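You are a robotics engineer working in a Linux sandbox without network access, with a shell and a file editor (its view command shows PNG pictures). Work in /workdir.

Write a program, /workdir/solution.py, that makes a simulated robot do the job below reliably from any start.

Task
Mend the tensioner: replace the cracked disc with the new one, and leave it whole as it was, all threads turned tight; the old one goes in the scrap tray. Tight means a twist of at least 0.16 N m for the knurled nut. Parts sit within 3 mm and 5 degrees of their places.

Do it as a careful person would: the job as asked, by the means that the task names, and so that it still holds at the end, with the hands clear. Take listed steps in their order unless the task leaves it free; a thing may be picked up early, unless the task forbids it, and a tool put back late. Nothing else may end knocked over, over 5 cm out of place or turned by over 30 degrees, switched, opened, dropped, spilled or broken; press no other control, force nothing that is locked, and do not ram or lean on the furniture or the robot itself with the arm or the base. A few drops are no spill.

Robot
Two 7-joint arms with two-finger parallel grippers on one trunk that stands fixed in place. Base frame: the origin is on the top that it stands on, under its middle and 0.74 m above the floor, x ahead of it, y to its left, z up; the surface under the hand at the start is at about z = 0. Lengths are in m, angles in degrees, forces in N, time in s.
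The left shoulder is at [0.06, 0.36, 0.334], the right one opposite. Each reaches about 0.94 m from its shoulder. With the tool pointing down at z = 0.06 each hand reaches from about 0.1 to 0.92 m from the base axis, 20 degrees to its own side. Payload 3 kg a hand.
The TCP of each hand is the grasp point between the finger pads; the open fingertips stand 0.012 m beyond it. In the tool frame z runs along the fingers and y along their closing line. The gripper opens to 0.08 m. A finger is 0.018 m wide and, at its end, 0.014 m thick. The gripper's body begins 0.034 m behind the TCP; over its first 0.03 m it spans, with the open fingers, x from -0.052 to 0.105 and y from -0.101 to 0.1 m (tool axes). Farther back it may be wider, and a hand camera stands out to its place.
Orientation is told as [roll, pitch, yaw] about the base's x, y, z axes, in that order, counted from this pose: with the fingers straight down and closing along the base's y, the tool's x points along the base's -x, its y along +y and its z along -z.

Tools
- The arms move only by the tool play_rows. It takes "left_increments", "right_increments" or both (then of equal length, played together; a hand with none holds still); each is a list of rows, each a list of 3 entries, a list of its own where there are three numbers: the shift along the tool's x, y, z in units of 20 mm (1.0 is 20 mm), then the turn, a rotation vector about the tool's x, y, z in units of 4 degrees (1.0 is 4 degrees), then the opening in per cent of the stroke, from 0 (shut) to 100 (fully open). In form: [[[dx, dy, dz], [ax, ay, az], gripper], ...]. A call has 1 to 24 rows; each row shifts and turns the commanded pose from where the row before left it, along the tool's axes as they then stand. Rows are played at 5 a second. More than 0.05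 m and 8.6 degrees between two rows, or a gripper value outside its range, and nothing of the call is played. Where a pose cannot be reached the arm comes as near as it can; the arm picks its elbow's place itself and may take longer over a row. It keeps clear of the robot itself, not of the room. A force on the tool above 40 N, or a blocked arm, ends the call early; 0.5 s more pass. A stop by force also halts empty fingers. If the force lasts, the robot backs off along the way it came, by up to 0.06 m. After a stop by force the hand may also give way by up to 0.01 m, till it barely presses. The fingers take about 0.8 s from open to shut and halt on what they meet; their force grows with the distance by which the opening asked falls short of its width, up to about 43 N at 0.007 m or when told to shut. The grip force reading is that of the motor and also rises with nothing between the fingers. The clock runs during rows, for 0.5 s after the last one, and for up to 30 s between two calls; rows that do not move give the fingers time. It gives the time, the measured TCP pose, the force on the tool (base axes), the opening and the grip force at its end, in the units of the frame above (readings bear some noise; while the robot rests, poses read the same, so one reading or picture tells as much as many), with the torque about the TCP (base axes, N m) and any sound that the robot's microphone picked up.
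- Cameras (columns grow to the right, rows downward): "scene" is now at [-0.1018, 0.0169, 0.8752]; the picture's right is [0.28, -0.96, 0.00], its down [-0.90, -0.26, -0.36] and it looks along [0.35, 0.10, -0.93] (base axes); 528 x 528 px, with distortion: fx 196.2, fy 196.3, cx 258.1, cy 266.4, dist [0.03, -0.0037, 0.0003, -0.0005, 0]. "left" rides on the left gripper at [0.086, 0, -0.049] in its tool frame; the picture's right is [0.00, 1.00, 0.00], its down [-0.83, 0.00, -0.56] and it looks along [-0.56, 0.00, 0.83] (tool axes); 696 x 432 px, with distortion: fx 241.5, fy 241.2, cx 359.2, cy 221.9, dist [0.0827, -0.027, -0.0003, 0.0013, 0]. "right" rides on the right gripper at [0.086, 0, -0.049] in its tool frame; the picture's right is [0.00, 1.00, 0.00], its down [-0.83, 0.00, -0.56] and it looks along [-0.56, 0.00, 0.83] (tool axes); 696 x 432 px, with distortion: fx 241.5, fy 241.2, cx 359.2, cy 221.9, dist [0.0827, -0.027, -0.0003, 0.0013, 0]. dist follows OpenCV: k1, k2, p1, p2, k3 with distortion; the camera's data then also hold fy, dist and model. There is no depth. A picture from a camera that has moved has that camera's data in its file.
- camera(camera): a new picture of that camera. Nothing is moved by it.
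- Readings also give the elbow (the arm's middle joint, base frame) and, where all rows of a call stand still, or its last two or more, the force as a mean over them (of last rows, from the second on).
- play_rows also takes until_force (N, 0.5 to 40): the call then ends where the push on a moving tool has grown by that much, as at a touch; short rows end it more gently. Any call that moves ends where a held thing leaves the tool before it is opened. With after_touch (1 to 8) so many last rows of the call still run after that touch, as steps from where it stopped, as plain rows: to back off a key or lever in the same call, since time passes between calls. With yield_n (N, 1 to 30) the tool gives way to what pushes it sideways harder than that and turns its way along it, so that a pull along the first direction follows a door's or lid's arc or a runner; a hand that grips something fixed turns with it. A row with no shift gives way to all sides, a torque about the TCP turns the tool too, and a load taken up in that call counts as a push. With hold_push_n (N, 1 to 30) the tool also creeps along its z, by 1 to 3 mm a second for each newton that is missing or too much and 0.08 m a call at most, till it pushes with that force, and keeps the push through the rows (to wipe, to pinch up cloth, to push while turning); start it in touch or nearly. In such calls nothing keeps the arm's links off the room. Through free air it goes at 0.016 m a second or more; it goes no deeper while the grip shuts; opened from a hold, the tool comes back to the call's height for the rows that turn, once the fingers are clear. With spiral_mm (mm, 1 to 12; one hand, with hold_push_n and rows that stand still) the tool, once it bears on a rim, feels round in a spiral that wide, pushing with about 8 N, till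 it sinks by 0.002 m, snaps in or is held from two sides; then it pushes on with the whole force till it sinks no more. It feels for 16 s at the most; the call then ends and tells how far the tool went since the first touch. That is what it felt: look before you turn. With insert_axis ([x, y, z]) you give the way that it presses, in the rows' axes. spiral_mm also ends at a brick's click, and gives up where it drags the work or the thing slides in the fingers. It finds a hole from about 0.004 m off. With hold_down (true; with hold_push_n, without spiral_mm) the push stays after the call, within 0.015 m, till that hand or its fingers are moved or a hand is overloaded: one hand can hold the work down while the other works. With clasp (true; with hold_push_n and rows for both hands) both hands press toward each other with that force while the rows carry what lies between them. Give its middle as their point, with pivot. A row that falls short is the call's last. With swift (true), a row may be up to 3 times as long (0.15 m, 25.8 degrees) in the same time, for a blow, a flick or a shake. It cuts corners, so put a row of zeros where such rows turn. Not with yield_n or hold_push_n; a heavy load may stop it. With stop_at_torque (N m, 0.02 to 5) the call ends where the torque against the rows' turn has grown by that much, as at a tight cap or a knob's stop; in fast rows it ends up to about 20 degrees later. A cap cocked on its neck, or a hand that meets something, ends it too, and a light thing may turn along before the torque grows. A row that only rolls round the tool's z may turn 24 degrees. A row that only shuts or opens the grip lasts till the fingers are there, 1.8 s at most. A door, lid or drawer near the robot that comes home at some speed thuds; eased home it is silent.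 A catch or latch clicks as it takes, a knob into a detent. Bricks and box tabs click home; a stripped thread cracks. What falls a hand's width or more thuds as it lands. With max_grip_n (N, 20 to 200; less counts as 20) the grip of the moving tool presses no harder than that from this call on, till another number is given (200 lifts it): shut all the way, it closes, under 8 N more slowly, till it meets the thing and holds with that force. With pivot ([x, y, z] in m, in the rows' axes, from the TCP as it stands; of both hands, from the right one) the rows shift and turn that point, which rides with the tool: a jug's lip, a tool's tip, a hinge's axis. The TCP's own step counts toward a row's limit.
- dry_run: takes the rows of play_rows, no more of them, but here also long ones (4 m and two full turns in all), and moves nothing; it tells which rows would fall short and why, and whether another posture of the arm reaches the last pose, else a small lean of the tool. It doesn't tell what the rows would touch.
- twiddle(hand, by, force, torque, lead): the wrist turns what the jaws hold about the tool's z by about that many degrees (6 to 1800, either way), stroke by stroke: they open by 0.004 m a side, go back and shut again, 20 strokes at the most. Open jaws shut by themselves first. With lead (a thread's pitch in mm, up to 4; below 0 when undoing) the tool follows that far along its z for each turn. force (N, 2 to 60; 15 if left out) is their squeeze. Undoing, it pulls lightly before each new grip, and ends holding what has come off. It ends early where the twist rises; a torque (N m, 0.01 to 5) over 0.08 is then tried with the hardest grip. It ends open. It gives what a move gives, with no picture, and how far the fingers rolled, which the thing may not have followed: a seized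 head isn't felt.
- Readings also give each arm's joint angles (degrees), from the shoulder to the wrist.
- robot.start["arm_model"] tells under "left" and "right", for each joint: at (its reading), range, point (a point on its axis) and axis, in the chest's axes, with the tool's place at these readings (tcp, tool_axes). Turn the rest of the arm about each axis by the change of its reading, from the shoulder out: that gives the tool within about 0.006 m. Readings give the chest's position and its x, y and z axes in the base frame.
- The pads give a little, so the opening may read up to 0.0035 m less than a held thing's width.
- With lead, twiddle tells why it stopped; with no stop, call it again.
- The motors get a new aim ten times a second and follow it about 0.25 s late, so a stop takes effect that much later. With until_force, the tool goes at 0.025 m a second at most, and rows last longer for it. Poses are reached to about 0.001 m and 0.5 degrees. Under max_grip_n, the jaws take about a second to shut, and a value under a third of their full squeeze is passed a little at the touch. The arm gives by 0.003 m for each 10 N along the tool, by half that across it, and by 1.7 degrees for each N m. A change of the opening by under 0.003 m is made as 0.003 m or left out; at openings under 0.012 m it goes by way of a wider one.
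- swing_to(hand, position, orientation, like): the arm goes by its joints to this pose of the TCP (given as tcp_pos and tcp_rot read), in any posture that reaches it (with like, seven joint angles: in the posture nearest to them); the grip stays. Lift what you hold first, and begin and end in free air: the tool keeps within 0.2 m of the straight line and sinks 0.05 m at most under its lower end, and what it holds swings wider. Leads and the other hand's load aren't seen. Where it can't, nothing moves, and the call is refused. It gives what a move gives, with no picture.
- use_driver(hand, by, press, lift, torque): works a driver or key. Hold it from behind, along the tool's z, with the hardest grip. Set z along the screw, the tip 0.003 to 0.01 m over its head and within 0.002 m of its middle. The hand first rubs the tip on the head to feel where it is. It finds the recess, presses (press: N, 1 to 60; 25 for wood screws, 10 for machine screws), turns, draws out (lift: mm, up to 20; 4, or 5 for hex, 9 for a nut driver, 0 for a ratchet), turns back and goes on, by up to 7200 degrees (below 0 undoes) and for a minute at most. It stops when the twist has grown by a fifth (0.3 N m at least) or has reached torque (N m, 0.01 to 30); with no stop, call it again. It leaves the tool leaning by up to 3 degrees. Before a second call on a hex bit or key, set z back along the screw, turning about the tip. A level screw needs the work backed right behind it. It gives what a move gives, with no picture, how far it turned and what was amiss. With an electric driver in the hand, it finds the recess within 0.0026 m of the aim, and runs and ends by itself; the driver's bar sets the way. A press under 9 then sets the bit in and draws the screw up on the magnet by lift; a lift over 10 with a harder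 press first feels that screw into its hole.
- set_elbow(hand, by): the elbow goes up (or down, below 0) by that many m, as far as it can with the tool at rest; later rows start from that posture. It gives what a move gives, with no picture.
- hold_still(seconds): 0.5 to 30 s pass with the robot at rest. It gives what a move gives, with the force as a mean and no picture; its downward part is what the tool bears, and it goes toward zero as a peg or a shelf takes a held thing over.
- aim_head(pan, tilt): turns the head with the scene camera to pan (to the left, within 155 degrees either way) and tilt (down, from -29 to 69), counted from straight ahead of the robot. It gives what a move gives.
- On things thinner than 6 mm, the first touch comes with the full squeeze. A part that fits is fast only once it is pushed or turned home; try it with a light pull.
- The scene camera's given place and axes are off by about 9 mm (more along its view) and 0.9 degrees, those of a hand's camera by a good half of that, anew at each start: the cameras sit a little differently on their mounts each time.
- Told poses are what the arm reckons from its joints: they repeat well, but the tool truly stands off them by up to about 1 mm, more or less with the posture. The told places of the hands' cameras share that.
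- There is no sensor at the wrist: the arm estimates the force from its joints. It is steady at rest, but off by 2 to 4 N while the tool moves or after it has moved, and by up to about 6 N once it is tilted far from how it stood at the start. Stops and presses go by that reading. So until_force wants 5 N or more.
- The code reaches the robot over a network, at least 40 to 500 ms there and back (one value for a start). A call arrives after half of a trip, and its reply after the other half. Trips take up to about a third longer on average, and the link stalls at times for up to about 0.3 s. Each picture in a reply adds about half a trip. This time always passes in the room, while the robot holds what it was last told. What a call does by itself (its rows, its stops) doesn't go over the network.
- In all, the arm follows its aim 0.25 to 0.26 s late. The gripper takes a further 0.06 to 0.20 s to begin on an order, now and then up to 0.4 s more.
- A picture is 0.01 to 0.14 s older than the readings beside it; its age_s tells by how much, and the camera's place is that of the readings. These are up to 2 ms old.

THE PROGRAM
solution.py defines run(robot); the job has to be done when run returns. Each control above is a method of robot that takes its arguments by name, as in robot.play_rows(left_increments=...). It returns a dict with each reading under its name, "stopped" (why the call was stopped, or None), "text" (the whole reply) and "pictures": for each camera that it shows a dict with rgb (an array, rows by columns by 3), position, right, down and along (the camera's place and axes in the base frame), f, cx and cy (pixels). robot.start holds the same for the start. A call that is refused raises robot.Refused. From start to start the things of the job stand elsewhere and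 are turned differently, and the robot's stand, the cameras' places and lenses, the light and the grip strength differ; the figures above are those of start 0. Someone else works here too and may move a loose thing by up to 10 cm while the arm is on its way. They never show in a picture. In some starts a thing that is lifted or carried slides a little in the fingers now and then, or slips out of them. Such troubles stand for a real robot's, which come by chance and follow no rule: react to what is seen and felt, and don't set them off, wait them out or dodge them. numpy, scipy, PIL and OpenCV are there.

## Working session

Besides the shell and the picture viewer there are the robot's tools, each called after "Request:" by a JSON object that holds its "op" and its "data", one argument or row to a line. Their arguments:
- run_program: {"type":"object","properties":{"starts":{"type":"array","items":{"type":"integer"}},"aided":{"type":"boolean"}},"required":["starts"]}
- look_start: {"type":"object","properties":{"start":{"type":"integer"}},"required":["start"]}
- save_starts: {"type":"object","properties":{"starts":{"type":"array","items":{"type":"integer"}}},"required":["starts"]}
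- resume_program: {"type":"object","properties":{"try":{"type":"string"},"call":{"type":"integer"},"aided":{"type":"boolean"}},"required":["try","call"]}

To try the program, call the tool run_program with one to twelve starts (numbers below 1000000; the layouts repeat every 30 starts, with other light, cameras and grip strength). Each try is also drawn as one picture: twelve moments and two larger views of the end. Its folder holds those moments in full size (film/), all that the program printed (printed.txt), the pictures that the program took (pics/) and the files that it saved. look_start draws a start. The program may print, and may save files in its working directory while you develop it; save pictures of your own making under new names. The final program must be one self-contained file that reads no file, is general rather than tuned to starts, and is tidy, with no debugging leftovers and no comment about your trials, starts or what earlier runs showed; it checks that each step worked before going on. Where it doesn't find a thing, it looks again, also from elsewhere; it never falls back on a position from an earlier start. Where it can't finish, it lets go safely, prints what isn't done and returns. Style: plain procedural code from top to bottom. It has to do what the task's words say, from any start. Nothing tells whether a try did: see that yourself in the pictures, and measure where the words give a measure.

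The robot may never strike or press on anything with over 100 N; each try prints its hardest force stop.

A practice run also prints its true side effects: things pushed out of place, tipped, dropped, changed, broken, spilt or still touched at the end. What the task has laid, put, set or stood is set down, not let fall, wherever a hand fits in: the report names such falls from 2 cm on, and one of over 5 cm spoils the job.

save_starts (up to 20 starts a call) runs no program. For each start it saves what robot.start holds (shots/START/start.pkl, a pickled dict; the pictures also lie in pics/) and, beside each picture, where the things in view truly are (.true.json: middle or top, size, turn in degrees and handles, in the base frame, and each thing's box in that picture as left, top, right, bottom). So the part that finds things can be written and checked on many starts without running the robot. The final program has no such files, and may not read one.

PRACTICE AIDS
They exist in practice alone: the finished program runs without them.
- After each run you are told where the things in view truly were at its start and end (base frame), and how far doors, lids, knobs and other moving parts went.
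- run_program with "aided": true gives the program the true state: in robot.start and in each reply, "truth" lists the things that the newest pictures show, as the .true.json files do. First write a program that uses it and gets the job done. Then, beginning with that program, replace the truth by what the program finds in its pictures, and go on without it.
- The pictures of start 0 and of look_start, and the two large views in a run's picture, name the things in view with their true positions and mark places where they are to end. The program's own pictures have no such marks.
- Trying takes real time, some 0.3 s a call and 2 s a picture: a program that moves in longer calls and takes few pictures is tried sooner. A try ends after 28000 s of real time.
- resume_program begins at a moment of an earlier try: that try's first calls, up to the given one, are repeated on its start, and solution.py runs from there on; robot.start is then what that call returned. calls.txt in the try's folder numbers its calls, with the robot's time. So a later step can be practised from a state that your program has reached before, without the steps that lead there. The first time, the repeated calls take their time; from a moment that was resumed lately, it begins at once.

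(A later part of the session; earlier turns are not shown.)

```bash
cd /workdir && sed -n 760,1051p main.py; cat dbg.py; cat build.sh; cat tl.py; cat exp_drop.py
```

```text
                continue
            job.places[name] = foot
            if apart(foot, guess) < 0.006:
                return foot
            if apart(foot, guess) > 0.025:
                survey(job, [])
        elif survey(job, [name], ruled_out) is None:
            job.on_post.add(name)
            ruled_out.clear()
    raise Trouble('could not find the ' + name)


def close_on(arm, name, foot):
    set_gap(arm, 2 * PARTS[name].radius - 0.007)
    rest(arm)
    arm.held = name if grips(arm, name) else None
    arm.grip = reading(arm, 'tcp_pos')[2] - foot
    note(arm, 'closed on ' + name)  # DEBUG
    return arm.held is not None


def release(arm, name):
    arm.held = None
    set_gap(arm, open_gap(name) - 0.003)


def reach_for(arm, name, foot):
    """Lower the open fingers round a part; True if nothing was in the way."""
    pos = foot + UP * PARTS[name].grip
    set_gap(arm, open_gap(name))
    if not feel(arm, pos, 0.004):
        return False
    settle(arm, pos)
    return True


def take_loose(job, name, foot):
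    """Grip a part that lies loose, measuring it once more from just above; True if it is in the fingers."""
    arm, solids = job.arm, [solid(name)]
    set_gap(arm, open_gap(name))
    if not move(arm, foot + UP * (PARTS[name].grip + 0.035), step=0.025):
        return False
    view = look(arm)
    score, pose = search(view, solids, foot, 0.006, SIDEWAYS)
    perched_score, perched = search(view, solids, foot, 0.006, ANY_WAY, 0.012)
    print('   near', name, '%.2f %.2f' % (score, perched_score), np.round(pose[:3] * 1000, 1), np.round(perched[:3] * 1000, 1), np.round(np.degrees(perched[3:]), 1))  # DEBUG
    if perched_score > score + 0.1 and abs(perched[2] - foot[2]) > 0.004:
        score, pose = perched_score, perched
    if score < GOOD_MATCH:
        return False
    job.places[name] = pose[:3]
    move(arm, at(pose, arm.pos[2]))
    return reach_for(arm, name, pose[:3]) and close_on(arm, name, pose[2])


def turn_nut(arm, foot, degrees):
    """Turn the nut by so many degrees, upward if above zero, in strokes of the wrist; it stays in the fingers."""
    low, high = wrist_range(arm)
    strokes = math.ceil(abs(degrees) / (high - low))
    each = degrees / strokes
    start = low if degrees > 0 else high
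    wide, push = open_gap('nut') - 0.003, 0.0 if degrees > 0 else 0.0012
    for i in range(strokes):
        z = min(foot + i * each / 360 * PITCH, THREAD_START) + PARTS['nut'].grip
        arm.gap = 0.0 if degrees > 0 and i == 0 else 2 * PARTS['nut'].radius - 0.005
        rows = [row(wide), row(wide, (0, 0, arm.pos[2] - z))] + roll_rows(start - arm.ang[2], wide)
        rows += [row(arm.gap), row(arm.gap, (0, 0, push))] + roll_rows(each, arm.gap)
        done = play(arm, rows, at(arm.pos, z - push), at(arm.ang, start + each))
        if i in (0, strokes - 1): note(arm, 'stroke %d of %d by %.0f' % (i, strokes, each))  # DEBUG
        if not done or not grips(arm, 'nut'):
            return False
    return True


def take_from_post(job, name, foot):
    """Grip a part on the post, unscrewing it if it is the nut, and draw it clear; True if it is in the fingers."""
    arm = job.arm
    if not reach_for(arm, name, foot):
        return False
    if name == 'nut' and not turn_nut(arm, foot[2], max(THREAD_START - foot[2], 0) / PITCH * 360 + 200):
        return False
    if not close_on(arm, name, max(foot[2], THREAD_START) if name == 'nut' else foot[2]):
        return False
    gripped_at = arm.pos
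    if not feel(arm, gripped_at + UP * 0.008):
        move(arm, gripped_at)
        return False
    rise(arm, step=0.012)
    there, left_on = read_post(job, look(arm), name)
    if there and left_on is None:
        return True
    feel(arm, gripped_at)  # what lay under the part has come along with it
    return False


def pick(job, name, goal):
    for _ in range(6):
        foot = locate(job, name, goal)
        if (take_from_post if name in job.on_post else take_loose)(job, name, foot):
            job.on_post.discard(name)
            job.places.pop(name, None)
            rise(job.arm)
            return
        release(job.arm, name)
        rise(job.arm)
    raise Trouble('could not take hold of the ' + name)


def set_down(job, name, foot):
    """Lower the held part from over this place till it touches, and let go; True if it is then seen to lie there."""
    arm, pos = job.arm, foot + UP * PARTS[name].grip
    move(arm, pos + UP * 0.035, step=0.025)
    if feel(arm, pos + UP * 0.008, 0.005):
        feel(arm, pos - UP * 0.003, 0.0015)
    note(arm, 'set down ' + name)  # DEBUG
    release(arm, name)
    rise(arm, pos[2] + 0.06)
    seen = find_part(job, look(arm), name)
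    job.places[name] = foot if seen is None else seen
    return seen is not None and apart(seen, foot) < 0.02


def park(job, name):
    spot = free_spot(job, name)
    hover(job, name, spot)
    set_down(job, name, spot)
    return True


def scrap(job, name):
    for _ in range(4):
        middle = at(job.slabs['tray'], SLABS['tray'].floor)
        hover(job, name, middle)
        place = find_slab(look(job.arm), job.arm.table, 'tray')
        if place is None:
            find_again(job, 'tray')
            continue
        job.slabs['tray'] = place
        if apart(place, middle) < 0.008:
            move(job.arm, at(place, CARRY_HEIGHT))
            return set_down(job, name, at(place, middle[2]))
    raise Trouble('the scrap tray could not be made out')


def circle(arm, radius):
    """Press down a little and go once round a small circle, so that a bore which has caught on an edge drops past it."""
    press = np.array([0, 0, 0.0025])
    ring = [press + radius * np.array([math.cos(a), math.sin(a), 0]) for a in np.linspace(0, 2 * np.pi, 11)]
    steps = np.diff([np.zeros(3), press, *ring, press], axis=0)
    play(arm, [row(arm.gap, step) for step in steps], arm.pos - press, arm.ang)
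    note(arm, 'circled %.1f' % (1000 * radius))  # DEBUG


def slide_down(arm, bottom):
    """Lower the held part along the post till the TCP is at this height; True if it got there."""
    caught_at, radius = math.inf, 0.0
    while True:
        feel(arm, at(arm.pos, bottom - 0.002))
        if arm.pos[2] < bottom + 0.002:
            return True
        radius = 0.0008 if arm.pos[2] < caught_at - 0.002 else radius + 0.0005
        if radius > 0.002:
            return False
        caught_at = min(caught_at, arm.pos[2])
        circle(arm, radius)


def put_on_post(job, name):
    """Slide the held part down the post and let go; True if it is then seen to sit where it should."""
    arm = job.arm
    seat = THREAD_START if name == 'nut' else PARTS[name].home
    if apart(job.slabs['base'], arm.shoulder) < TOO_NEAR:
        return not park(job, name)
    for _ in range(3):
        view, _ = see_post(job, name)
        held = read_grip(arm, view)
        if held is None or np.degrees(tilt(held).magnitude()) > 8:
            return not park(job, name)
        level = tilt(held).inv() if np.degrees(tilt(held).magnitude()) > 2 else Rotation.identity()
        tcp_from_foot = level.apply(view.tcp - held[:3])
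        roll, pitch, _ = (level * Rotation.from_euler('xyz', arm.ang, degrees=True)).as_euler('xyz', degrees=True)
        above = at(job.slabs['base'], POST_TOP + 0.004) + tcp_from_foot
        move(arm, above, (roll, pitch, arm.ang[2]), step=0.015)
        settle(arm, above)
        note(arm, 'above post')  # DEBUG
        if slide_down(arm, seat + tcp_from_foot[2]):
            note(arm, 'pressed %s to %.4f' % (name, reading(arm, 'tcp_pos')[2] - tcp_from_foot[2]))  # DEBUG
            release(arm, name)
            job.on_post.add(name)
            move(arm, at(arm.pos, CARRY_HEIGHT), (0, 0, arm.ang[2]), step=0.03)
            foot = see_post(job, name)[1]
            return foot is not None and foot < seat + 0.002
        move(arm, at(arm.pos, above[2]), step=0.012)
        move(arm, at(arm.pos, CARRY_HEIGHT), (0, 0, arm.ang[2]))
    return not park(job, name)


def transfer(job, name, deliver, slab):
    """Take the part from wherever it is and deliver it at or beside that flat thing, beginning anew if it gets away."""
    for _ in range(8):
        try:
            pick(job, name, job.slabs[slab])
            if deliver(job, name):
                return
        except Slipped:
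            job.on_post.discard(name)
            job.places.pop(name, None)
            if apart(job.arm.pos, job.slabs['base']) < 0.015:
                job.on_post.add(name)
            else:
                job.places[name] = at(job.arm.pos, floor_at(job, job.arm.pos))
            release(job.arm, name)
    raise Trouble('the %s could not be brought to its place' % name)


def tighten(job):
    """Run the nut down in long strokes till it is nearly home, then turn it tight by feel."""
    nut = PARTS['nut']
    torques = [0.22, 0.22, 0.19, 0.19]
    for _ in range(8):
        foot = locate(job, 'nut', job.slabs['base'])
        arm = job.arm
        if 'nut' not in job.on_post or foot[2] > THREAD_START + 0.002:
            transfer(job, 'nut', put_on_post, 'base')
            continue
        to_go = (min(foot[2], THREAD_START) - nut.home) / PITCH * 360
        tight = False
        if not reach_for(arm, 'nut', foot):
            pass
        elif to_go > 450:
            turn_nut(arm, foot[2], 180 - to_go)
        elif torques:
            roll_to(arm, np.mean(wrist_range(arm)))
            receive(arm, job.robot.twiddle(hand=arm.hand, by=480, force=15, torque=torques.pop(0), lead=1000 * PITCH))
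            note(arm, 'twiddled')  # DEBUG
            follow_reading(arm)
            tight = 'rose to the torque' in arm.reply['text']
        release(arm, 'nut')
        move(arm, at(arm.pos, CARRY_HEIGHT), (0, 0, arm.ang[2]), step=0.03)
        if tight:
            foot = see_post(job, 'nut')[1]
            if foot is not None and foot < nut.home + 0.0015:
                return
    raise Trouble('the nut could not be turned tight')


def check_scrap(job):
    foot = locate(job, 'cracked disc', job.slabs['tray'])
    if outside('tray', job.slabs['tray'], foot) > -0.015:
        transfer(job, 'cracked disc', scrap, 'tray')


def let_go(job):
    """Put down what the hand holds, on the table if it can get there, and open the fingers."""
    arm = job.arm
    try:
        if arm.held:
            park(job, arm.held)
    except (Trouble, Slipped, job.robot.Refused):
        name, arm.held = arm.held, None
        if name:
            feel(arm, at(arm.pos, PARTS[name].grip), 0.003)
    set_gap(arm, min(reading(arm, 'width') + 0.01, 0.08))


def run(robot):
    job = SimpleNamespace(robot=robot, arms=[new_arm(robot, 'left'), new_arm(robot, 'right')], arm=None,
                          slabs={}, walls=np.zeros((0, 4)), places={}, on_post={'cracked disc', 'weight', 'nut'})
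    for arm in job.arms:
        move(arm, at(arm.pos, 0.35), (0, 0, 0))
    for arm in sorted(job.arms, key=lambda arm: -arm.side * arm.pos[1]):
        swing(arm, ASIDE)

    undone = ['take the nut off', 'take the weight off', 'put the cracked disc in the scrap tray',
              'fit the new disc', 'fit the weight', 'fit the nut', 'turn the nut tight', 'check the scrap tray']
    try:
        for arm in job.arms:
            use_arm(job, arm)
            calibrate(job)
        for name, deliver, slab in (('nut', park, 'base'), ('weight', park, 'base'), ('cracked disc', scrap, 'tray'),
                                    ('new disc', put_on_post, 'base'), ('weight', put_on_post, 'base'),
                                    ('nut', put_on_post, 'base')):
            transfer(job, name, deliver, slab)
            undone.pop(0)
        tighten(job)
        undone.pop(0)
        check_scrap(job)
        print('The tensioner is mended, its nut is tight, and the cracked disc lies in the scrap tray.')
    except (Trouble, robot.Refused) as trouble:
        print('Stopped: %s. Not done: %s.' % (trouble, '; '.join(undone)))
        let_go(job)
    swing(job.arm, ASIDE)


import pickle, time
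T0 = time.time()
COUNT = [0]
def note(arm, tag):
    r = arm.reply
    ex = [l.replace('the force on the tool changed by as much as was asked', 'touch').split('; the commanded')[0][:130] for l in r['text'].split('\n') if l and not l.startswith(('left_', 'right_', 'left j', 'right j', 'chest', 'head', 'clock'))]
    print('%s %s t%.0f/%.0f' % (arm.hand[0], tag, r['clock'], time.time() - T0), np.round(reading(arm, 'tcp_pos') * 1000, 1).tolist(), reading(arm, 'tcp_rot').tolist(), 'w', reading(arm, 'width'), reading(arm, 'grasp_force'), 'F', reading(arm, 'force').tolist(), ex or '')
def dump(arm, picture):
    COUNT[0] += 1
    print('  v%02d t%.0f' % (COUNT[0], arm.reply['clock']), np.round(reading(arm, 'tcp_pos') * 1000).tolist(), round(reading(arm, 'tcp_rot')[2]))
    d = dict(pictures={arm.hand: picture}, truth=arm.reply.get('truth'), hand=arm.hand, fix=arm.fix, table=arm.table, held=arm.held, reading={k: v for k, v in arm.reply.items() if k not in ('pictures', 'truth')})
    pickle.dump(d, open('v%02d_view.pkl' % COUNT[0], 'wb'))
import builtins
def print(*a, **k):
    with open('log.txt', 'a') as f: builtins.print(*a, **k, file=f)
    if str(a[0]).startswith(('The tens', 'Stopped')): builtins.print(*a, 'real %.0f s' % (time.time() - T0))
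#!/bin/bash
cd /workdir
if [ "$1" = final ]; then grep -v '# DEBUG' main.py > solution.py; else cat main.py dbg.py > solution.py; fi
python3 -m py_compile solution.py && wc -l solution.py
import glob, pickle, sys, time
exec(open('/workdir/main.py').read())
def new_view(picture, tcp, fix):
    return SimpleNamespace(picture=picture, tcp=tcp, fix=fix, rgb=cv2.GaussianBlur(picture['rgb'].astype(np.float32), (0, 0), 0.7))
def getv(path, fix=None):
    d=pickle.load(open(path,'rb'))
    pic=list(d['pictures'].values())[0]
    T={t['name']:t for t in d.get('truth') or []}
    cam=list(d['pictures'])[0]; rd=d.get('reading',d)
    return new_view(pic, np.array(rd.get(cam+'_tcp_pos',[0,0,0])), np.zeros(6) if fix is None else fix), T, d
def vf(run,i): return glob.glob(f'/workdir/runs/{run}/v{i:02d}_*.pkl')[0]
def draw(view, solids, pose, k=4, size=150, gain=1.4, label=''):
    e=find_edges(view,solids,pose,2.5)
    px=project(view,placed(e.points,pose))
    c=px.mean(0).astype(int)-size//2
    M=np.float32([[k,0,-k*c[0]+k/2-0.5],[0,k,-k*c[1]+k/2-0.5]])
    im=cv2.warpAffine(np.clip(view.picture['rgb'].astype(float)*gain,0,255).astype(np.uint8),M,(size*k,size*k),flags=cv2.INTER_CUBIC)
    for p,q,w in zip(px,e.pixels,e.weights):
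        cv2.circle(im,tuple(np.round(M@np.r_[p,1]).astype(int).tolist()),1,(0,255,0),-1)
        if w>0.1: cv2.circle(im,tuple(np.round(M@np.r_[q,1]).astype(int).tolist()),1,(255,0,255),-1)
    im=np.ascontiguousarray(np.rot90(im,2))
    cv2.putText(im,label,(3,14),0,0.5,(255,255,0),1)
    return im
def grid(L,n,name):
    L=list(L)
    while len(L)%n: L.append(L[0]*0)
    cv2.imwrite(name,np.vstack([np.hstack(L[i:i+n]) for i in range(0,len(L),n)])[...,::-1])
np.set_printoptions(precision=2,suppress=True,linewidth=200)
def gv(run,i):
    f=vf(run,i); d=pickle.load(open(f,'rb')); v,T,d=getv(f,d['fix']); return v,d
def post_views(run):
    """(index, name, foot or None, fitted xy) from the log of a run"""
    out=[]; i=None
    for l in open(f'/workdir/runs/{run}/'+('printed.txt' if run<'018' else 'log.txt')+''):
        m=re.match(r'  v(\d+) ',l)
        if m: i=int(m.group(1))
        m=re.match(r'   post ([a-z ]+) (\d\.\d+) \[ *(\S+) +(\S+) *\] (\S+)',l)
        if m: out.append((i,m.group(1),None if m.group(5)=='None' else float(m.group(5)),np.array([float(m.group(3)),float(m.group(4))])/1000))
    return out
def crop(v,p,size=110,k=3,gain=1.5,label=''):
    c=project(v,np.array(p)).astype(int)-size//2
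    M=np.float32([[k,0,-k*c[0]],[0,k,-k*c[1]]])
    im=cv2.warpAffine(np.clip(v.picture['rgb'].astype(float)*gain,0,255).astype(np.uint8),M,(size*k,size*k),flags=cv2.INTER_CUBIC)
    im=np.ascontiguousarray(np.rot90(im,2)); cv2.putText(im,label,(3,14),0,0.5,(255,255,0),1); return im
def find_views(run):
    """(index, name, score, foot) of the finds and near looks in a run's log"""
    out=[]; i=None
    for l in open(f'/workdir/runs/{run}/'+('printed.txt' if run<'018' else 'log.txt')):
        m=re.match(r'  v(\d+) ',l)
        if m: i=int(m.group(1))
        m=re.match(r'   (?:find|near) ([a-z ]+) \S+ (\d\.\d+) \[ *(\S+) +(\S+) +(\S+?) *\]',l)
        if m: out.append((i,m.group(1),float(m.group(2)),np.array([float(m.group(k)) for k in (3,4,5)])/1000))
    return out
NAME = {'nut':'knurled nut', 'weight':'brass weight', 'cracked disc':'cracked disc', 'new disc':'disc'}

NAME = {'nut':'knurled nut', 'weight':'brass weight', 'cracked disc':'cracked disc', 'new disc':'disc'}
def truth(job):
    arm = job.arm
    rise(arm, 0.2); move(arm, SURVEY_PLACES[0], (0, SURVEY_PITCH, 0))
    rest(arm)
    r = arm.robot.camera(camera=arm.hand)
    arm.reply['truth'] = r['truth']
    T = {t['name']: t for t in r['truth']}
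    return T, r['pictures'][arm.hand]
def shots(job, c, tag):
    arm = job.arm
    print('SHOTS', tag, COUNT[0] + 1)
    T, pic = truth(job); dump(arm, pic)
    for yaw, z in ((0, 0.125), (-arm.side * 60, 0.125), (0, 0.06)):
        move(arm, at(c, z), (0, 0, yaw)); rest(arm)
        r = arm.robot.camera(camera=arm.hand); arm.reply['truth'] = r['truth']; dump(arm, r['pictures'][arm.hand])
def run(robot):
    job = SimpleNamespace(robot=robot, arms=[new_arm(robot, 'left'), new_arm(robot, 'right')], arm=None,
                          slabs={}, walls=np.zeros((0, 4)), places={}, on_post={'cracked disc', 'weight', 'nut'})
    for arm in job.arms: move(arm, at(arm.pos, 0.35), (0, 0, 0))
    for arm in sorted(job.arms, key=lambda arm: -arm.side * arm.pos[1]): swing(arm, ASIDE)
    post = np.array([t for t in robot.start['truth'] if t['name'] == 'tensioner base'][0]['centre'])
    use_arm(job, job.arms[1] if post[1] > 0 else job.arms[0])
    arm = job.arm
    calibrate(job)
    rng = np.random.default_rng(int(post[0] * 1e4))
    for name in ('nut', 'weight', 'cracked disc'):
        try:
            pick(job, name, job.slabs['base'])
        except (Slipped, Trouble):
            print('lost', name); release(arm, name); continue
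        for k in range(9):
            try:
                arm.held = None
                a = rng.uniform(0, 2 * np.pi); d = np.array([np.cos(a), np.sin(a), 0])
                if d[0] > 0.3 or d[1] * arm.side > 0.5: d = -d
                speed = (0.045, 0.015)[k % 2]
                start = at(post, 0.125) + d * rng.uniform(0.0, 0.06) - d * speed * 1.5
                move(arm, start, (0, 0, 0))
                rows = line_rows(start, arm.ang, start + d * speed * 3, arm.ang, arm.gap, speed + 1e-6, 8)
                for r in rows[1:]: r[2] = 70
                arm.gap = 0.056
                play(arm, rows, start + d * speed * 3, arm.ang)
                arm.robot.hold_still(seconds=2)
                T, pic = truth(job)
                t = T.get(NAME[name])
                print('DROP', name, speed, t and (t['centre'], t['tilt'], t['size'], t['foot_top_z'], t['yaw']), 'from post %.3f' % apart(t['centre'], post) if t else '')
                if t is None: break
                c = np.array(t['centre'])
                if 20 < t['tilt'] < 160 or t['foot_top_z'][1] - t['foot_top_z'][0] > 0.02:
                    shots(job, c, name + ' rim'); break
                if t['tilt'] > 160 and k < 4: shots(job, c, name + ' flipped')
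                foot = at(c, t['foot_top_z'][0])
                if apart(c, post) < 0.01: foot[2] = t['foot_top_z'][0]
                if k == 8: break
                hover(job, name, foot)
                if not (reach_for(arm, name, foot) and close_on(arm, name, foot[2])):
                    print('no grip'); release(arm, name); rise(arm); break
                arm.held = None
                rise(arm)
            except Trouble as e:
                print('trouble', e); break
        job.on_post.discard(name)
```

```bash
cd /workdir && ls runs; cat tmp/t24.py; cat tmp/t25.py; cat runs/018_start31/log.txt | head -150
```

```text
002_start1
004_start0
005_start0
006_start0
007_start0
008_start10
008_start5
008_start9
009_start0
010_start0
011_start0
012_start0
013_start0
014_start5
014_start7
014_start9
015_start5
016_start1
016_start11
016_start12
016_start13
016_start14
016_start15
016_start2
016_start3
016_start4
016_start5
016_start6
016_start8
017_start30
017_start35
018_start31
018_start32
018_start33
018_start34
018_start36
018_start37
018_start39
018_start65
019_start0
019_start2
019_start3
019_start6
019_start7
019_start8
exec(open('/workdir/tl.py').read())
# dataset: (tag, view, foot, label)
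D=[]
for run in sorted(p.split('/')[-1] for p in glob.glob('runs/01[78]*')):
    F=[f for f in find_views(run) if f[1]=='nut']
    if run.endswith('31'):
        P=[(i,f) for i,n,s,f in F if i in (14,15,16,17,38,39,40,41,42,44,45,46)]+[(35,np.array([0.17,-0.0143,0]))]; lab='down'
    else:
        P=[(i,f) for i,n,s,f in F]; lab='up'
        first,last=F[0][0],F[-1][0]
        for i in range(first,last):
            v,d=gv(run,i)
            if v.tcp[2]>0.3 and i not in [p[0] for p in P]: P.append((i,F[0][3]))
    for i,f in P:
        v,d=gv(run,i); D.append((run[-2:]+':%d'%i,run,i,f,lab))
        if v.tcp[2]>0.1:
            job=SimpleNamespace(slabs={'base':post_views(run)[0][3]},walls=find_walls(v,d['table'],{}) if 0 else np.zeros((0,4)),arms=[SimpleNamespace(shoulder=np.array([0.06,0.36*k])) for k in (1,-1)])
            sp=[p for p in find_bores(v) if not is_hidden(job,v,p) and apart(p,f)>0.02 and p[0]<0.42 and abs(p[1])<0.42][:8]
            for p in sp: D.append((run[-2:]+':%d'%i,run,i,at(p,0),'no'))
for s,i0,c in ((0,8,(0.269,0.131,0.018)),):
    for k in range(4): D.append((f'd{s}:{i0+k}',f'019_start{s}',i0+k,np.array(c),'down'))
pickle.dump(D,open('tmp/nutset.pkl','wb')); print(len(D),[sum(d[4]==l for d in D) for l in ('up','down','no')])
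exec(open('/workdir/tl.py').read())
D=pickle.load(open('tmp/nutset.pkl','rb'))
old_own=own_outline
def own_c(eye,radius,bottom,top,bevel,bore,mouth):
    p,t=old_own(eye,radius,bottom,top,bevel,bore,mouth)
    out=round_about(radius); out=out[out@eye>radius+0.3*(eye[2]-top)]
    return np.vstack([p,out*(radius-bevel*0.5)+UP*(top-bevel*0.5)]),np.vstack([t,np.cross(UP,out)])
def contrast(view,solids,pose):
    _,px,n=seen_outline(view,solids,pose)
    o=np.array([-0.7,0,0.7])[:,None,None]
    g=lambda d:np.nan_to_num(np.linalg.norm(np.log(sample(view,px+o*n+d)+6)-np.log(sample(view,px+o*n-d)+6),axis=2)).max(0)
    across=g(n); along=g(n[:,::-1]*[1,-1])
    return float(np.mean((across-along)/(across+along+0.1)))
R=[]; cache={}
for tag,run,i,f,lab in D:
    if (run,i) not in cache: cache={(run,i):gv(run,i)}
    v,d=cache[run,i]; r=[]
    for own_outline in (old_own,own_c):
        for up in (False,True):
            sc,pose=search(v,shape('nut',up),upright(f),0.003,SIDEWAYS); r+=[sc,contrast(v,shape('nut',up),pose)]
    R.append((tag,lab,v.tcp[2],has_colour(v,d['table'],'nut',pose),r))
pickle.dump(R,open('tmp/nutres.pkl','wb'))
for zlo,zhi in ((0,0.1),(0.1,0.2),(0.2,1)):
  for lab in ('up','down','no'):
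    A=np.array([r[4] for r in R if r[1]==lab and zlo<r[2]<zhi and (r[3] or lab!='no')])
    if not len(A): continue
    s=''
    for nm,a,b in (('match',0,2),('contr',1,3),('match+c',4,6),('contr+c',5,7)):
        best=np.maximum(A[:,a],A[:,b]); df=A[:,a]-A[:,b]
        s+=' | %s %.2f..%.2f'%(nm,*((np.percentile(best,90),best.max()) if lab=='no' else (best.min(),np.median(best))))+(' d %.2f'%(df.min() if lab=='up' else df.max()) if lab!='no' else '       ')
    print(zhi,lab.ljust(4),str(len(A)).ljust(3),s)
print([r[0] for r in R if r[1]!='no' and not r[3]])
r swung [-28.7 -24.6  -0.4 141.2  -0.2  63.4 -28.9] t8/9 [420.0, -560.2, 350.6] [0.0, 0.0, 0.0] w 0.0801 0.1 F [-0.2, 0.9, -0.6] 
l swung [-2.890e+01 -2.460e+01 -1.000e-01  1.413e+02 -1.000e-01  6.330e+01
 -2.900e+01] t14/15 [420.0, 559.7, 350.2] [0.0, 0.0, -0.1] w 0.0801 0.1 F [0.8, 0.6, -0.2] 
l swung [ 55.  -20.8   1.2 137.9   0.6  62.8  55.8] t21/23 [299.9, -0.1, 350.0] [-0.1, 0.1, -0.1] w 0.0801 0.0 F [-0.4, -0.3, -0.1] 
  v01 t24 [280.0, -0.0, 350.0] 0
   slab base 0.86 [ 0.292 -0.014  1.274]
   slab board 0.81 [ 0.294 -0.244  1.658]
   slab tray 0.67 [0.26  0.186 1.972]
l hover nut clear 1.00 t29/35 [292.2, -13.4, 124.8] [0.1, -0.1, 0.3] w 0.0801 0.1 F [0.9, 0.2, -0.5] 
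  v02 t34 [292.0, -14.0, 125.0] -180
  v03 t38 [292.0, -13.0, 125.0] -60
  v04 t42 [293.0, -14.0, 125.0] 60
  v05 t47 [335.0, -47.0, 145.0] -60
   calibrated left [-0.7 -3.5  7.2] [ 0.18 -0.39 -0.04] [288.9 -17.2] [0.82, 0.86, 0.85, 0.76]
   slab base 0.86 [ 0.288 -0.016  1.274]
   slab board 0.84 [ 0.29  -0.244  1.658]
   slab tray 0.75 [0.256 0.178 1.972]
l swung [-2.880e+01 -2.470e+01 -3.000e-01  1.413e+02 -1.000e-01  6.330e+01
 -2.910e+01] t59/79 [419.6, 559.6, 350.3] [0.0, -0.1, -0.1] w 0.0801 0.0 F [1.0, 0.3, 0.5] 
r swung [ 54.7 -20.8   1.5 138.    0.8  62.7  55.6] t65/87 [299.5, 0.5, 349.9] [0.3, 0.1, 0.1] w 0.0801 0.1 F [-0.1, -0.6, -1.7] 
  v06 t68 [280.0, -1.0, 351.0] 0
   slab base 0.85 [ 0.286 -0.018  1.292]
   slab board 0.83 [ 0.29  -0.244  1.676]
   slab tray 0.65 [0.254 0.178 1.972]
r hover nut clear 1.00 t74/100 [286.6, -19.1, 125.1] [-0.3, -0.1, 0.0] w 0.0801 0.1 F [-1.1, 0.6, 0.0] 
  v07 t79 [286.0, -19.0, 125.0] 180
  v08 t83 [286.0, -19.0, 125.0] 60
  v09 t86 [286.0, -19.0, 125.0] -60
  v10 t92 [294.0, 34.0, 145.0] 60
   calibrated right [1.8 4.  1.3] [ 0.35 -0.19  0.49] [289.3 -17.1] [0.85, 0.81, 0.95, 0.83]
   slab base 0.86 [ 0.288 -0.016  1.274]
   slab board 0.84 [ 0.29  -0.244  1.658]
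   slab tray 0.65 [0.258 0.178 1.955]
r hover nut clear 1.00 t100/139 [289.1, -17.5, 124.8] [-0.1, 0.0, -0.1] w 0.0801 0.1 F [-0.1, 0.2, 0.4] 
  v11 t101 [289.0, -17.0, 125.0] 0
   post nut 0.85 [289.3 -16.8] 0.073 bare 0.72 home 0.85
      foot 0.0731
r stroke 0 of 10 by 234 t116/178 [288.8, -17.1, 88.1] [0.0, 0.0, 174.3] w 0.0265 43.8 F [-4.0, -1.5, 2.9] 
r stroke 9 of 10 by 234 t178/434 [289.2, -17.0, 94.6] [0.1, 0.0, 173.9] w 0.027 26.1 F [1.1, 0.0, -0.8] 
r closed on nut t181/453 [289.2, -16.9, 94.6] [0.0, 0.0, 173.7] w 0.0268 34.5 F [1.0, 0.1, -0.7] 
  v12 t186 [290.0, -17.0, 124.0] 174
   post nut 0.75 [289.8 -17. ] None bare 0.75 home 0.60
r SLIPPED nut t189/474 [266.5, -17.1, 124.7] [-0.1, 0.1, 140.8] w 0.019 0.0 F [-0.1, -1.5, -0.5] ['stopped in row 5 (right hand): the held thing left the tool']
r hover nut clear -0.49 t195/482 [266.5, -17.2, 124.8] [0.0, -0.2, 0.1] w 0.0369 0.1 F [-1.1, 1.8, -0.6] 
  v13 t197 [267.0, -17.0, 125.0] 0
   find nut 22 0.55 None
  v14 t203 [280.0, 0.0, 350.0] 0
   slab base 0.85 [ 0.288 -0.016  1.274]
   slab board 0.84 [ 0.29  -0.244  1.658]
   slab tray 0.66 [0.258 0.178 1.955]
   find nut 20 0.77 [ 86.1 -40.6   0. ]
r hover nut clear 1.00 t214/516 [85.4, -40.7, 125.3] [0.1, 0.1, 9.6] w 0.0369 0.0 F [-0.1, -0.7, 1.0] 
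  v15 t215 [85.0, -41.0, 125.0] 10
   find nut 52 0.72 [ 85.1 -40.7   0. ]
  v16 t223 [85.0, -41.0, 49.0] 10
   near nut 0.66 0.69 [ 85.3 -40.9   0. ] [ 87.5 -40.5  -2.1] [ 0.2 -0.9]
r closed on nut t232/543 [85.1, -40.8, 14.5] [0.2, 0.1, 10.1] w 0.0268 34.7 F [-1.1, 0.5, 0.2] 
r hover nut clear 1.00 t237/554 [169.5, -13.7, 125.3] [-0.3, -0.2, 0.0] w 0.0265 33.3 F [0.1, 1.3, -1.0] 
r stop t243/569 [170.1, -14.7, 14.3] [-0.3, -0.2, 0.0] w 0.0265 32.9 F [0.0, 0.6, 1.0] ['stopped in row 8 (right hand): touch']
r set down nut t243/569 [170.1, -14.7, 14.3] [-0.3, -0.2, 0.0] w 0.0265 32.9 F [0.0, 0.6, 1.0] ['stopped in row 8 (right hand): touch']
  v17 t248 [170.0, -15.0, 74.0] 0
   find nut 24 0.65 [169.8 -14.4   0. ]
r hover weight clear 1.00 t254/586 [288.0, -15.9, 124.9] [0.2, 0.3, -0.3] w 0.0367 0.0 F [1.1, 1.5, -0.8] 
  v18 t256 [288.0, -16.0, 125.0] 0
   post weight 0.86 [288.7 -17. ] 0.056 bare 0.77 home 0.86
      foot 0.0558
r closed on weight t270/618 [288.3, -17.5, 71.5] [0.2, 0.3, -0.3] w 0.0328 34.6 F [-0.4, -0.8, 0.3] 
r stop t272/627 [288.6, -17.5, 75.2] [0.2, 0.3, -0.3] w 0.0328 34.4 F [0.4, 1.1, -1.2] ['stopped in row 5 (right hand): touch']
  v19 t277 [288.0, -17.0, 125.0] 0
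   post weight 0.86 [289.1 -17.3] 0.056 bare 0.74 home 0.86
      foot 0.0559
r closed on weight t291/670 [289.6, -17.6, 72.2] [0.1, 0.3, -0.3] w 0.0325 34.5 F [-0.4, -0.7, -0.9] 
  v20 t296 [289.0, -17.0, 124.0] 0
   post weight 0.84 [289.1 -17.2] None bare 0.84 home 0.71
r hover weight clear 1.00 t299/700 [184.2, 59.6, 124.7] [-0.1, 0.1, -9.5] w 0.0325 34.9 F [0.2, 0.5, -1.4] 
r stop t305/714 [184.9, 59.5, 21.4] [-0.1, 0.1, -9.9] w 0.0325 34.4 F [-0.2, 1.1, 0.2] ['stopped in row 4 (right hand): touch']
r set down weight t305/714 [184.9, 59.5, 21.4] [-0.1, 0.1, -9.9] w 0.0325 34.4 F [-0.2, 1.1, 0.2] ['stopped in row 4 (right hand): touch']
  v21 t309 [185.0, 59.0, 76.0] -10
   find weight 24 0.90 [184.9  59.6   0. ]
r hover cracked disc clear 1.00 t315/729 [289.2, -17.5, 125.2] [0.2, -0.3, 20.2] w 0.0426 0.1 F [-1.1, 1.0, -0.1] 
  v22 t316 [289.0, -17.0, 125.0] 20
   post cracked disc 0.79 [289.1 -17.7] 0.045 bare 0.57 home 0.79
      foot 0.0450
r closed on cracked disc t328/753 [289.2, -17.8, 59.5] [0.1, -0.3, 20.2] w 0.0447 34.6 F [0.6, 2.4, 0.3] 
  v23 t334 [289.0, -18.0, 125.0] 20
   post cracked disc 0.71 [288.9 -17.7] None bare 0.71 home 0.52
r hover cracked disc clear 0.84 t337/774 [258.0, 178.4, 125.2] [0.2, 0.0, -9.9] w 0.0447 34.5 F [0.2, 0.0, 0.1] 
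  v24 t339 [258.0, 178.0, 125.0] -10
   slab tray 0.48 [0.256 0.18  1.972]
r stop t347/794 [256.8, 180.7, 18.5] [0.1, 0.0, -10.0] w 0.0445 33.4 F [-0.3, -0.1, 0.9] ['stopped in row 8 (right hand): touch']
r set down cracked disc t347/794 [256.8, 180.7, 18.5] [0.1, 0.0, -10.0] w 0.0445 33.4 F [-0.3, -0.1, 0.9] ['stopped in row 8 (right hand): touch']
  v25 t351 [256.0, 180.0, 79.0] -10
   find cracked disc 22 0.88 [256.5 180.8   4. ]
  v26 t359 [280.0, 0.0, 350.0] 0
   slab base 0.87 [ 0.288 -0.018  1.274]
   slab board 0.84 [ 0.29  -0.244  1.658]
   slab tray 0.64 [0.256 0.178 1.972]
   find new disc 27 0.80 [ 293.4 -289.3    8. ]
r swung [-28.8 -24.6  -0.2 141.3   0.   63.4 -28.9] t368/826 [420.1, -559.9, 350.1] [0.1, 0.0, -0.1] w 0.0554 0.0 F [-0.4, 1.3, 0.3] 
l swung [ 54.6 -20.9   1.5 138.    0.9  62.7  55.7] t374/836 [299.9, 0.4, 349.8] [-0.3, 0.1, 0.1] w 0.0801 0.0 F [0.1, -0.1, 0.3] 
l hover new disc clear 1.00 t379/843 [293.2, -288.9, 123.9] [0.2, 0.0, 0.0] w 0.0801 0.1 F [0.8, 1.3, -0.1] 
  v27 t381 [293.0, -288.0, 124.0] 0
   find new disc 6 0.90 [ 294.1 -290.3    8. ]
  v28 t386 [294.0, -290.0, 56.0] 0
   near new disc 0.92 0.95 [ 294.1 -290.5    8. ] [ 294.3 -290.5    7.6] [0.1 1. ]
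l closed on new disc t395/867 [294.3, -290.3, 22.8] [0.2, 0.0, 0.0] w 0.045 34.5 F [1.0, 0.4, -0.6] 
l hover new disc clear 1.00 t400/876 [288.5, -17.8, 125.1] [0.1, -0.2, 19.8] w 0.045 34.9 F [-0.8, 0.0, 0.2] 
  v29 t401 [288.0, -18.0, 125.0] 20
   post new disc 0.64 [288.5 -17.7] None bare 0.64 home 0.36
   free grip [  0.5   0.2 -14.9] expected -14.8
   grip new disc 0.86 [  0.3   0.2 -14.8] [ 0.3 -0.2]
l above post t404/886 [288.3, -17.9, 106.0] [0.1, -0.2, 19.7] w 0.045 34.1 F [0.5, 0.4, -1.3] 
l stop t410/898 [288.9, -17.2, 59.6] [0.1, -0.2, 19.7] w 0.045 35.4 F [0.0, 1.4, -0.1] ['stopped in row 24 (left hand): touch']
l pressed new disc to 0.0448 t410/898 [288.9, -17.2, 59.6] [0.1, -0.2, 19.7] w 0.045 35.4 F [0.0, 1.4, -0.1] ['stopped in row 24 (left hand): touch']
  v30 t414 [288.0, -17.0, 125.0] 20
   post new disc 0.74 [288.2 -17.2] 0.045 bare 0.48 home 0.74
      foot 0.0450
l hover weight clear 1.00 t418/912 [185.0, 59.4, 125.6] [-0.3, -0.2, -9.7] w 0.0549 0.1 F [1.0, 0.6, -1.2] 
  v31 t419 [185.0, 59.0, 125.0] -10
   find weight 19 0.90 [184.1  59.8   0. ]
  v32 t426 [183.0, 60.0, 52.0] -10
   near weight 0.79 0.88 [184.7  59.5   0. ] [185.3  59.3  -0.6] [-0.8  0.4]
l closed on weight t439/942 [185.4, 59.0, 16.3] [-0.1, 0.0, -9.6] w 0.0328 35.5 F [0.1, 0.0, -0.9] 
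l hover weight clear 1.00 t442/952 [288.6, -16.3, 124.1] [-0.1, 0.1, 0.0] w 0.0328 35.1 F [-0.8, 0.5, -1.8] 
  v33 t444 [288.0, -17.0, 124.0] 0
   post weight 0.79 [288.  -17.2] None bare 0.79 home 0.48
   free grip [  0.    0.  -16.2] expected -16.3
   grip weight 0.92 [  0.3   0.  -16.3] [0.2 0.1]
l above post t446/962 [287.7, -17.1, 106.9] [-0.1, 0.0, 0.0] w 0.0328 35.5 F [0.0, 0.5, -2.2] 
l stop t450/971 [287.9, -17.8, 88.8] [-0.1, 0.0, 0.0] w 0.0328 35.2 F [0.0, 0.7, 0.1] ['stopped in row 12 (left hand): touch']
l circled 0.8 t453/986 [287.9, -17.9, 88.8] [-0.2, -0.1, 0.0] w 0.0328 35.4 F [2.2, -0.2, 3.5] 
l stop t454/991 [287.9, -17.9, 88.8] [-0.1, 0.0, 0.0] w 0.0328 35.1 F [0.2, 0.2, -0.3] ['stopped in row 2 (left hand): touch']
l circled 1.3 t458/1005 [289.4, -17.7, 86.1] [-0.2, -0.2, 0.2] w 0.0328 35.2 F [5.7, 0.6, -2.2] 
l stop t460/1015 [289.1, -17.8, 82.9] [-0.2, -0.3, 0.2] w 0.0328 35.1 F [4.2, 1.3, -3.0] ['stopped in row 4 (left hand): touch']
l circled 0.8 t463/1029 [289.1, -17.7, 80.2] [-0.3, 0.0, -0.2] w 0.0328 34.9 F [6.3, 1.5, -2.6] 
l stop t466/1041 [289.3, -17.8, 72.1] [-0.3, 0.0, -0.2] w 0.0328 35.6 F [3.9, 1.8, -0.9] ['stopped in row 6 (left hand): touch']
l pressed weight to 0.0558 t466/1041 [289.3, -17.8, 72.1] [-0.3, 0.0, -0.2] w 0.0328 35.6 F [3.9, 1.8, -0.9] ['stopped in row 6 (left hand): touch']
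  v34 t470 [287.0, -18.0, 124.0] 0
   post weight 0.84 [288.1 -17.5] 0.056 bare 0.63 home 0.84
      foot 0.0557
l hover nut clear 1.00 t473/1053 [169.0, -14.3, 125.4] [0.2, -0.2, -0.1] w 0.0426 0.0 F [1.2, 0.4, -0.2] 
  v35 t474 [170.0, -14.0, 126.0] 0
   find nut 20 0.69 [250.9 174.3   4. ]
  v36 t481 [280.0, 0.0, 350.0] 0
   slab base 0.86 [ 0.288 -0.018  1.274]
   slab board 0.91 [ 0.29  -0.244  1.658]
   slab tray 0.74 [0.256 0.178 1.972]
l swung [-2.860e+01 -2.450e+01 -4.000e-01  1.412e+02 -1.000e-01  6.340e+01
 -2.900e+01] t489/1077 [420.1, 559.8, 350.1] [-0.1, 0.0, -0.1] w 0.0426 0.1 F [0.0, 0.0, -0.5] 
r swung [ 54.8 -20.8   1.5 137.9   0.4  62.8  55.9] t496/1084 [300.1, 0.1, 350.1] [0.0, -0.2, 0.0] w 0.0554 0.1 F [-0.3, -0.9, 1.1] 
```

```bash
cd /workdir && sed -n 150,260p runs/018_start31/log.txt | cut -c1-220; cat runs/018_start31/calls.txt | head -20; wc -l runs/018_start31/calls.txt; ls runs/018_start31 | head -20
```

```text
r swung [ 54.8 -20.8   1.5 137.9   0.4  62.8  55.9] t496/1084 [300.1, 0.1, 350.1] [0.0, -0.2, 0.0] w 0.0554 0.1 F [-0.3, -0.9, 1.1] 
r hover nut clear -0.76 t500/1090 [249.8, 174.3, 124.7] [0.2, 0.1, 49.9] w 0.0554 0.0 F [-1.7, -0.5, 0.9] 
  v37 t501 [250.0, 174.0, 125.0] 50
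   find nut 24 0.55 None
  v38 t509 [280.0, -0.0, 350.0] 0
   slab base 0.86 [ 0.288 -0.016  1.274]
   slab board 0.91 [ 0.29  -0.244  1.658]
   slab tray 0.65 [0.258 0.178 1.955]
   find nut 18 0.70 [171.  -13.7   0. ]
r hover nut clear 1.00 t516/1115 [170.5, -13.5, 125.1] [-0.1, 0.3, 0.0] w 0.0554 0.2 F [0.9, 0.7, -1.0] 
  v39 t517 [170.0, -14.0, 125.0] 0
   find nut 36 0.67 [170.4 -14.2   0. ]
  v40 t524 [171.0, -14.0, 49.0] 0
   near nut 0.53 0.63 [170.  -14.5   0. ] [179.8 -15.4  -7.6] [-2.3 -8.2]
r hover nut clear 1.00 t529/1134 [170.1, -13.9, 124.7] [0.0, 0.2, 0.0] w 0.0364 0.1 F [-0.9, 0.4, -1.6] 
  v41 t531 [170.0, -14.0, 125.0] 0
   find nut 30 0.62 [170.2 -14.3   0. ]
  v42 t537 [171.0, -14.0, 49.0] 0
   near nut 0.56 0.62 [169.9 -14.5   0. ] [172.7 -14.5  -2.6] [ 0.4 -0.8]
r closed on nut t546/1159 [169.9, -14.2, 14.8] [0.1, -0.2, 0.0] w 0.0265 34.8 F [-1.1, -0.1, 0.3] 
r SLIPPED nut t550/1168 [288.9, -17.1, 124.6] [-0.1, 0.2, 0.2] w 0.0187 0.3 F [-0.5, 0.1, 0.0] ['stopped in row 3 (right hand): the held thing left the tool']
  v43 t552 [289.0, -17.0, 124.0] 0
   post nut 0.84 [288.9 -17.2] None bare 0.84 home 0.60
  v44 t558 [280.0, -0.0, 350.0] 0
   slab base 0.86 [ 0.288 -0.016  1.274]
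   slab board 0.90 [ 0.29  -0.244  1.658]
   slab tray 0.64 [0.256 0.178 1.972]
   find nut 16 0.76 [191.5 -59.9   0. ]
r hover nut clear 0.63 t565/1194 [191.3, -60.0, 125.1] [0.0, 0.0, -0.1] w 0.0369 0.2 F [-0.2, 0.4, 0.5] 
  v45 t567 [191.0, -60.0, 125.0] 0
   find nut 28 0.64 [192.4 -60.    0. ]
  v46 t573 [193.0, -60.0, 50.0] 0
   near nut 0.52 0.68 [191.9 -60.1   0. ] [197.1 -60.3  -8.2] [ 0.5 16.7]
r stop t580/1214 [197.6, -60.5, 12.3] [0.0, 0.0, -0.1] w 0.04 0.0 F [0.4, -0.2, -0.2] ['stopped in row 11 (right hand): touch']
r hover nut clear 0.45 t584/1220 [196.4, -60.2, 124.7] [0.0, -0.1, -0.1] w 0.0369 0.0 F [-0.6, 1.0, -0.3] 
  v47 t586 [196.0, -60.0, 125.0] 0
   find nut 27 0.60 [ 454.6 -325.3    0. ]
  v48 t593 [280.0, 0.0, 350.0] 0
   slab base 0.85 [ 0.288 -0.018  1.274]
   slab board 0.91 [ 0.29  -0.244  1.658]
   slab tray 0.62 [0.256 0.178 1.972]
r hover nut clear 1.00 t600/1243 [454.1, -325.8, 125.2] [0.0, 0.0, 0.1] w 0.0369 0.1 F [-0.8, -1.1, 0.7] 
  v49 t601 [454.0, -326.0, 125.0] 0
   find nut 5 0.57 [ 664.9 -397.7    0. ]
  v50 t608 [281.0, 0.0, 350.0] 0
   slab base 0.86 [ 0.288 -0.018  1.274]
   slab board 0.90 [ 0.29  -0.244  1.658]
   slab tray 0.65 [0.256 0.178 1.972]
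r hover nut clear -0.27 t616/1265 [664.7, -398.3, 125.0] [0.1, -0.1, -10.1] w 0.0369 0.0 F [-0.9, 1.3, -0.3] 
  v51 t618 [665.0, -398.0, 125.0] -10
   find nut 2 0.55 None
  v52 t625 [280.0, 0.0, 349.0] 0
   slab base 0.85 [ 0.288 -0.018  1.274]
   slab board 0.91 [ 0.29  -0.244  1.658]
   slab tray 0.62 [0.256 0.178 1.972]
   find nut 22 0.77 [191.4 -60.    0. ]
r hover nut clear 0.63 t632/1288 [191.8, -60.1, 124.6] [-0.2, 0.1, 0.1] w 0.0369 0.0 F [-0.8, 0.0, -2.1] 
  v53 t634 [192.0, -60.0, 125.0] 0
   find nut 23 0.64 [192.4 -60.    0. ]
  v54 t641 [192.0, -60.0, 50.0] 0
   near nut 0.62 0.79 [191.9 -60.4   0. ] [197.  -61.8  -7.8] [-5.3 15.8]
r stop t647/1307 [197.2, -61.7, 12.4] [-0.1, 0.0, 0.1] w 0.0398 0.0 F [0.1, 0.3, 2.6] ['stopped in row 11 (right hand): touch']
r hover nut clear 0.45 t652/1313 [197.4, -62.0, 124.9] [-0.1, 0.0, 0.1] w 0.0369 0.1 F [0.4, 1.3, -2.1] 
  v55 t653 [197.0, -62.0, 125.0] 0
   find nut 23 0.64 [192.2 -60.1   0. ]
  v56 t660 [192.0, -60.0, 49.0] 0
   near nut 0.55 0.78 [192.2 -60.6   0. ] [197.  -62.3  -7.4] [-6.3 16.1]
r stop t666/1332 [196.6, -61.9, 12.5] [-0.1, 0.0, 0.1] w 0.04 0.1 F [1.2, 0.6, 1.0] ['stopped in row 11 (right hand): touch']
r hover nut clear 0.45 t671/1338 [197.1, -61.7, 125.0] [-0.1, 0.0, 0.1] w 0.0369 0.0 F [0.2, 0.0, -0.6] 
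  v57 t672 [197.0, -62.0, 125.0] 0
   find nut 26 0.65 [192.2 -60.    0. ]
  v58 t679 [192.0, -60.0, 49.0] 0
   near nut 0.59 0.75 [191.8 -60.5   0. ] [196.9 -61.7  -7.8] [-4.5 16.2]
r stop t686/1360 [197.1, -62.5, 12.4] [0.0, 0.0, -0.1] w 0.04 0.5 F [-1.2, -0.7, 1.7] ['stopped in row 11 (right hand): touch']
r hover nut clear 0.45 t691/1366 [197.8, -61.1, 124.7] [0.0, 0.0, -0.1] w 0.0369 0.1 F [1.2, 0.3, -2.3] 
  v59 t692 [198.0, -61.0, 125.0] 0
   find nut 25 0.69 [192.1 -60.2   0. ]
  v60 t699 [192.0, -60.0, 50.0] 0
   near nut 0.59 0.74 [191.8 -60.2   0. ] [198.3 -61.3  -9.3] [-2.8 15.2]
r stop t705/1387 [197.9, -61.1, 12.2] [0.0, 0.0, -0.1] w 0.04 0.2 F [-0.3, 0.2, 0.4] ['stopped in row 12 (right hand): touch']
r hover nut clear 0.40 t710/1393 [198.7, -61.6, 125.0] [0.0, 0.0, -0.1] w 0.0369 0.1 F [0.3, 1.0, -1.8] 
  v61 t712 [199.0, -62.0, 125.0] 0
   find nut 31 0.62 [192.5 -60.1   0. ]
  v62 t719 [193.0, -60.0, 50.0] 0
   near nut 0.57 0.75 [191.7 -60.3   0. ] [198.4 -61.   -9.5] [-1.9 15.1]
r stop t725/1413 [198.7, -61.1, 12.6] [0.0, 0.0, -0.2] w 0.04 0.0 F [-0.4, -0.5, 0.2] ['stopped in row 12 (right hand): touch']
Stopped: could not take hold of the nut. Not done: fit the nut; turn the nut tight; check the scrap tray.
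r swung [-2.880e+01 -2.450e+01 -2.000e-01  1.412e+02 -1.000e-01  6.340e+01
 -2.900e+01] t738/1428 [420.1, -559.9, 349.6] [0.0, 0.1, 0.0] w 0.0471 0.0 F [0.3, 0.0, -0.6] 
1 1.3 s play_rows
2 2.5 s play_rows
3 5.7 s play_rows
4 8.2 s swing_to
5 11.8 s play_rows
6 14.3 s swing_to
7 17.9 s play_rows
8 20.7 s swing_to
9 22.2 s play_rows
10 23.6 s hold_still
11 24.0 s camera
12 26.0 s dry_run
13 27.5 s play_rows
14 29.2 s play_rows
15 29.6 s dry_run
16 30.0 s dry_run
17 32.5 s play_rows
18 33.9 s hold_still
19 34.3 s camera
20 36.4 s play_rows
419 runs/018_start31/calls.txt
calls.txt
film
film.png
log.txt
pics
printed.txt
solution.py
v01_view.pkl
v02_view.pkl
v03_view.pkl
v04_view.pkl
v05_view.pkl
v06_view.pkl
v07_view.pkl
v08_view.pkl
v09_view.pkl
v10_view.pkl
v11_view.pkl
v12_view.pkl
v13_view.pkl
```

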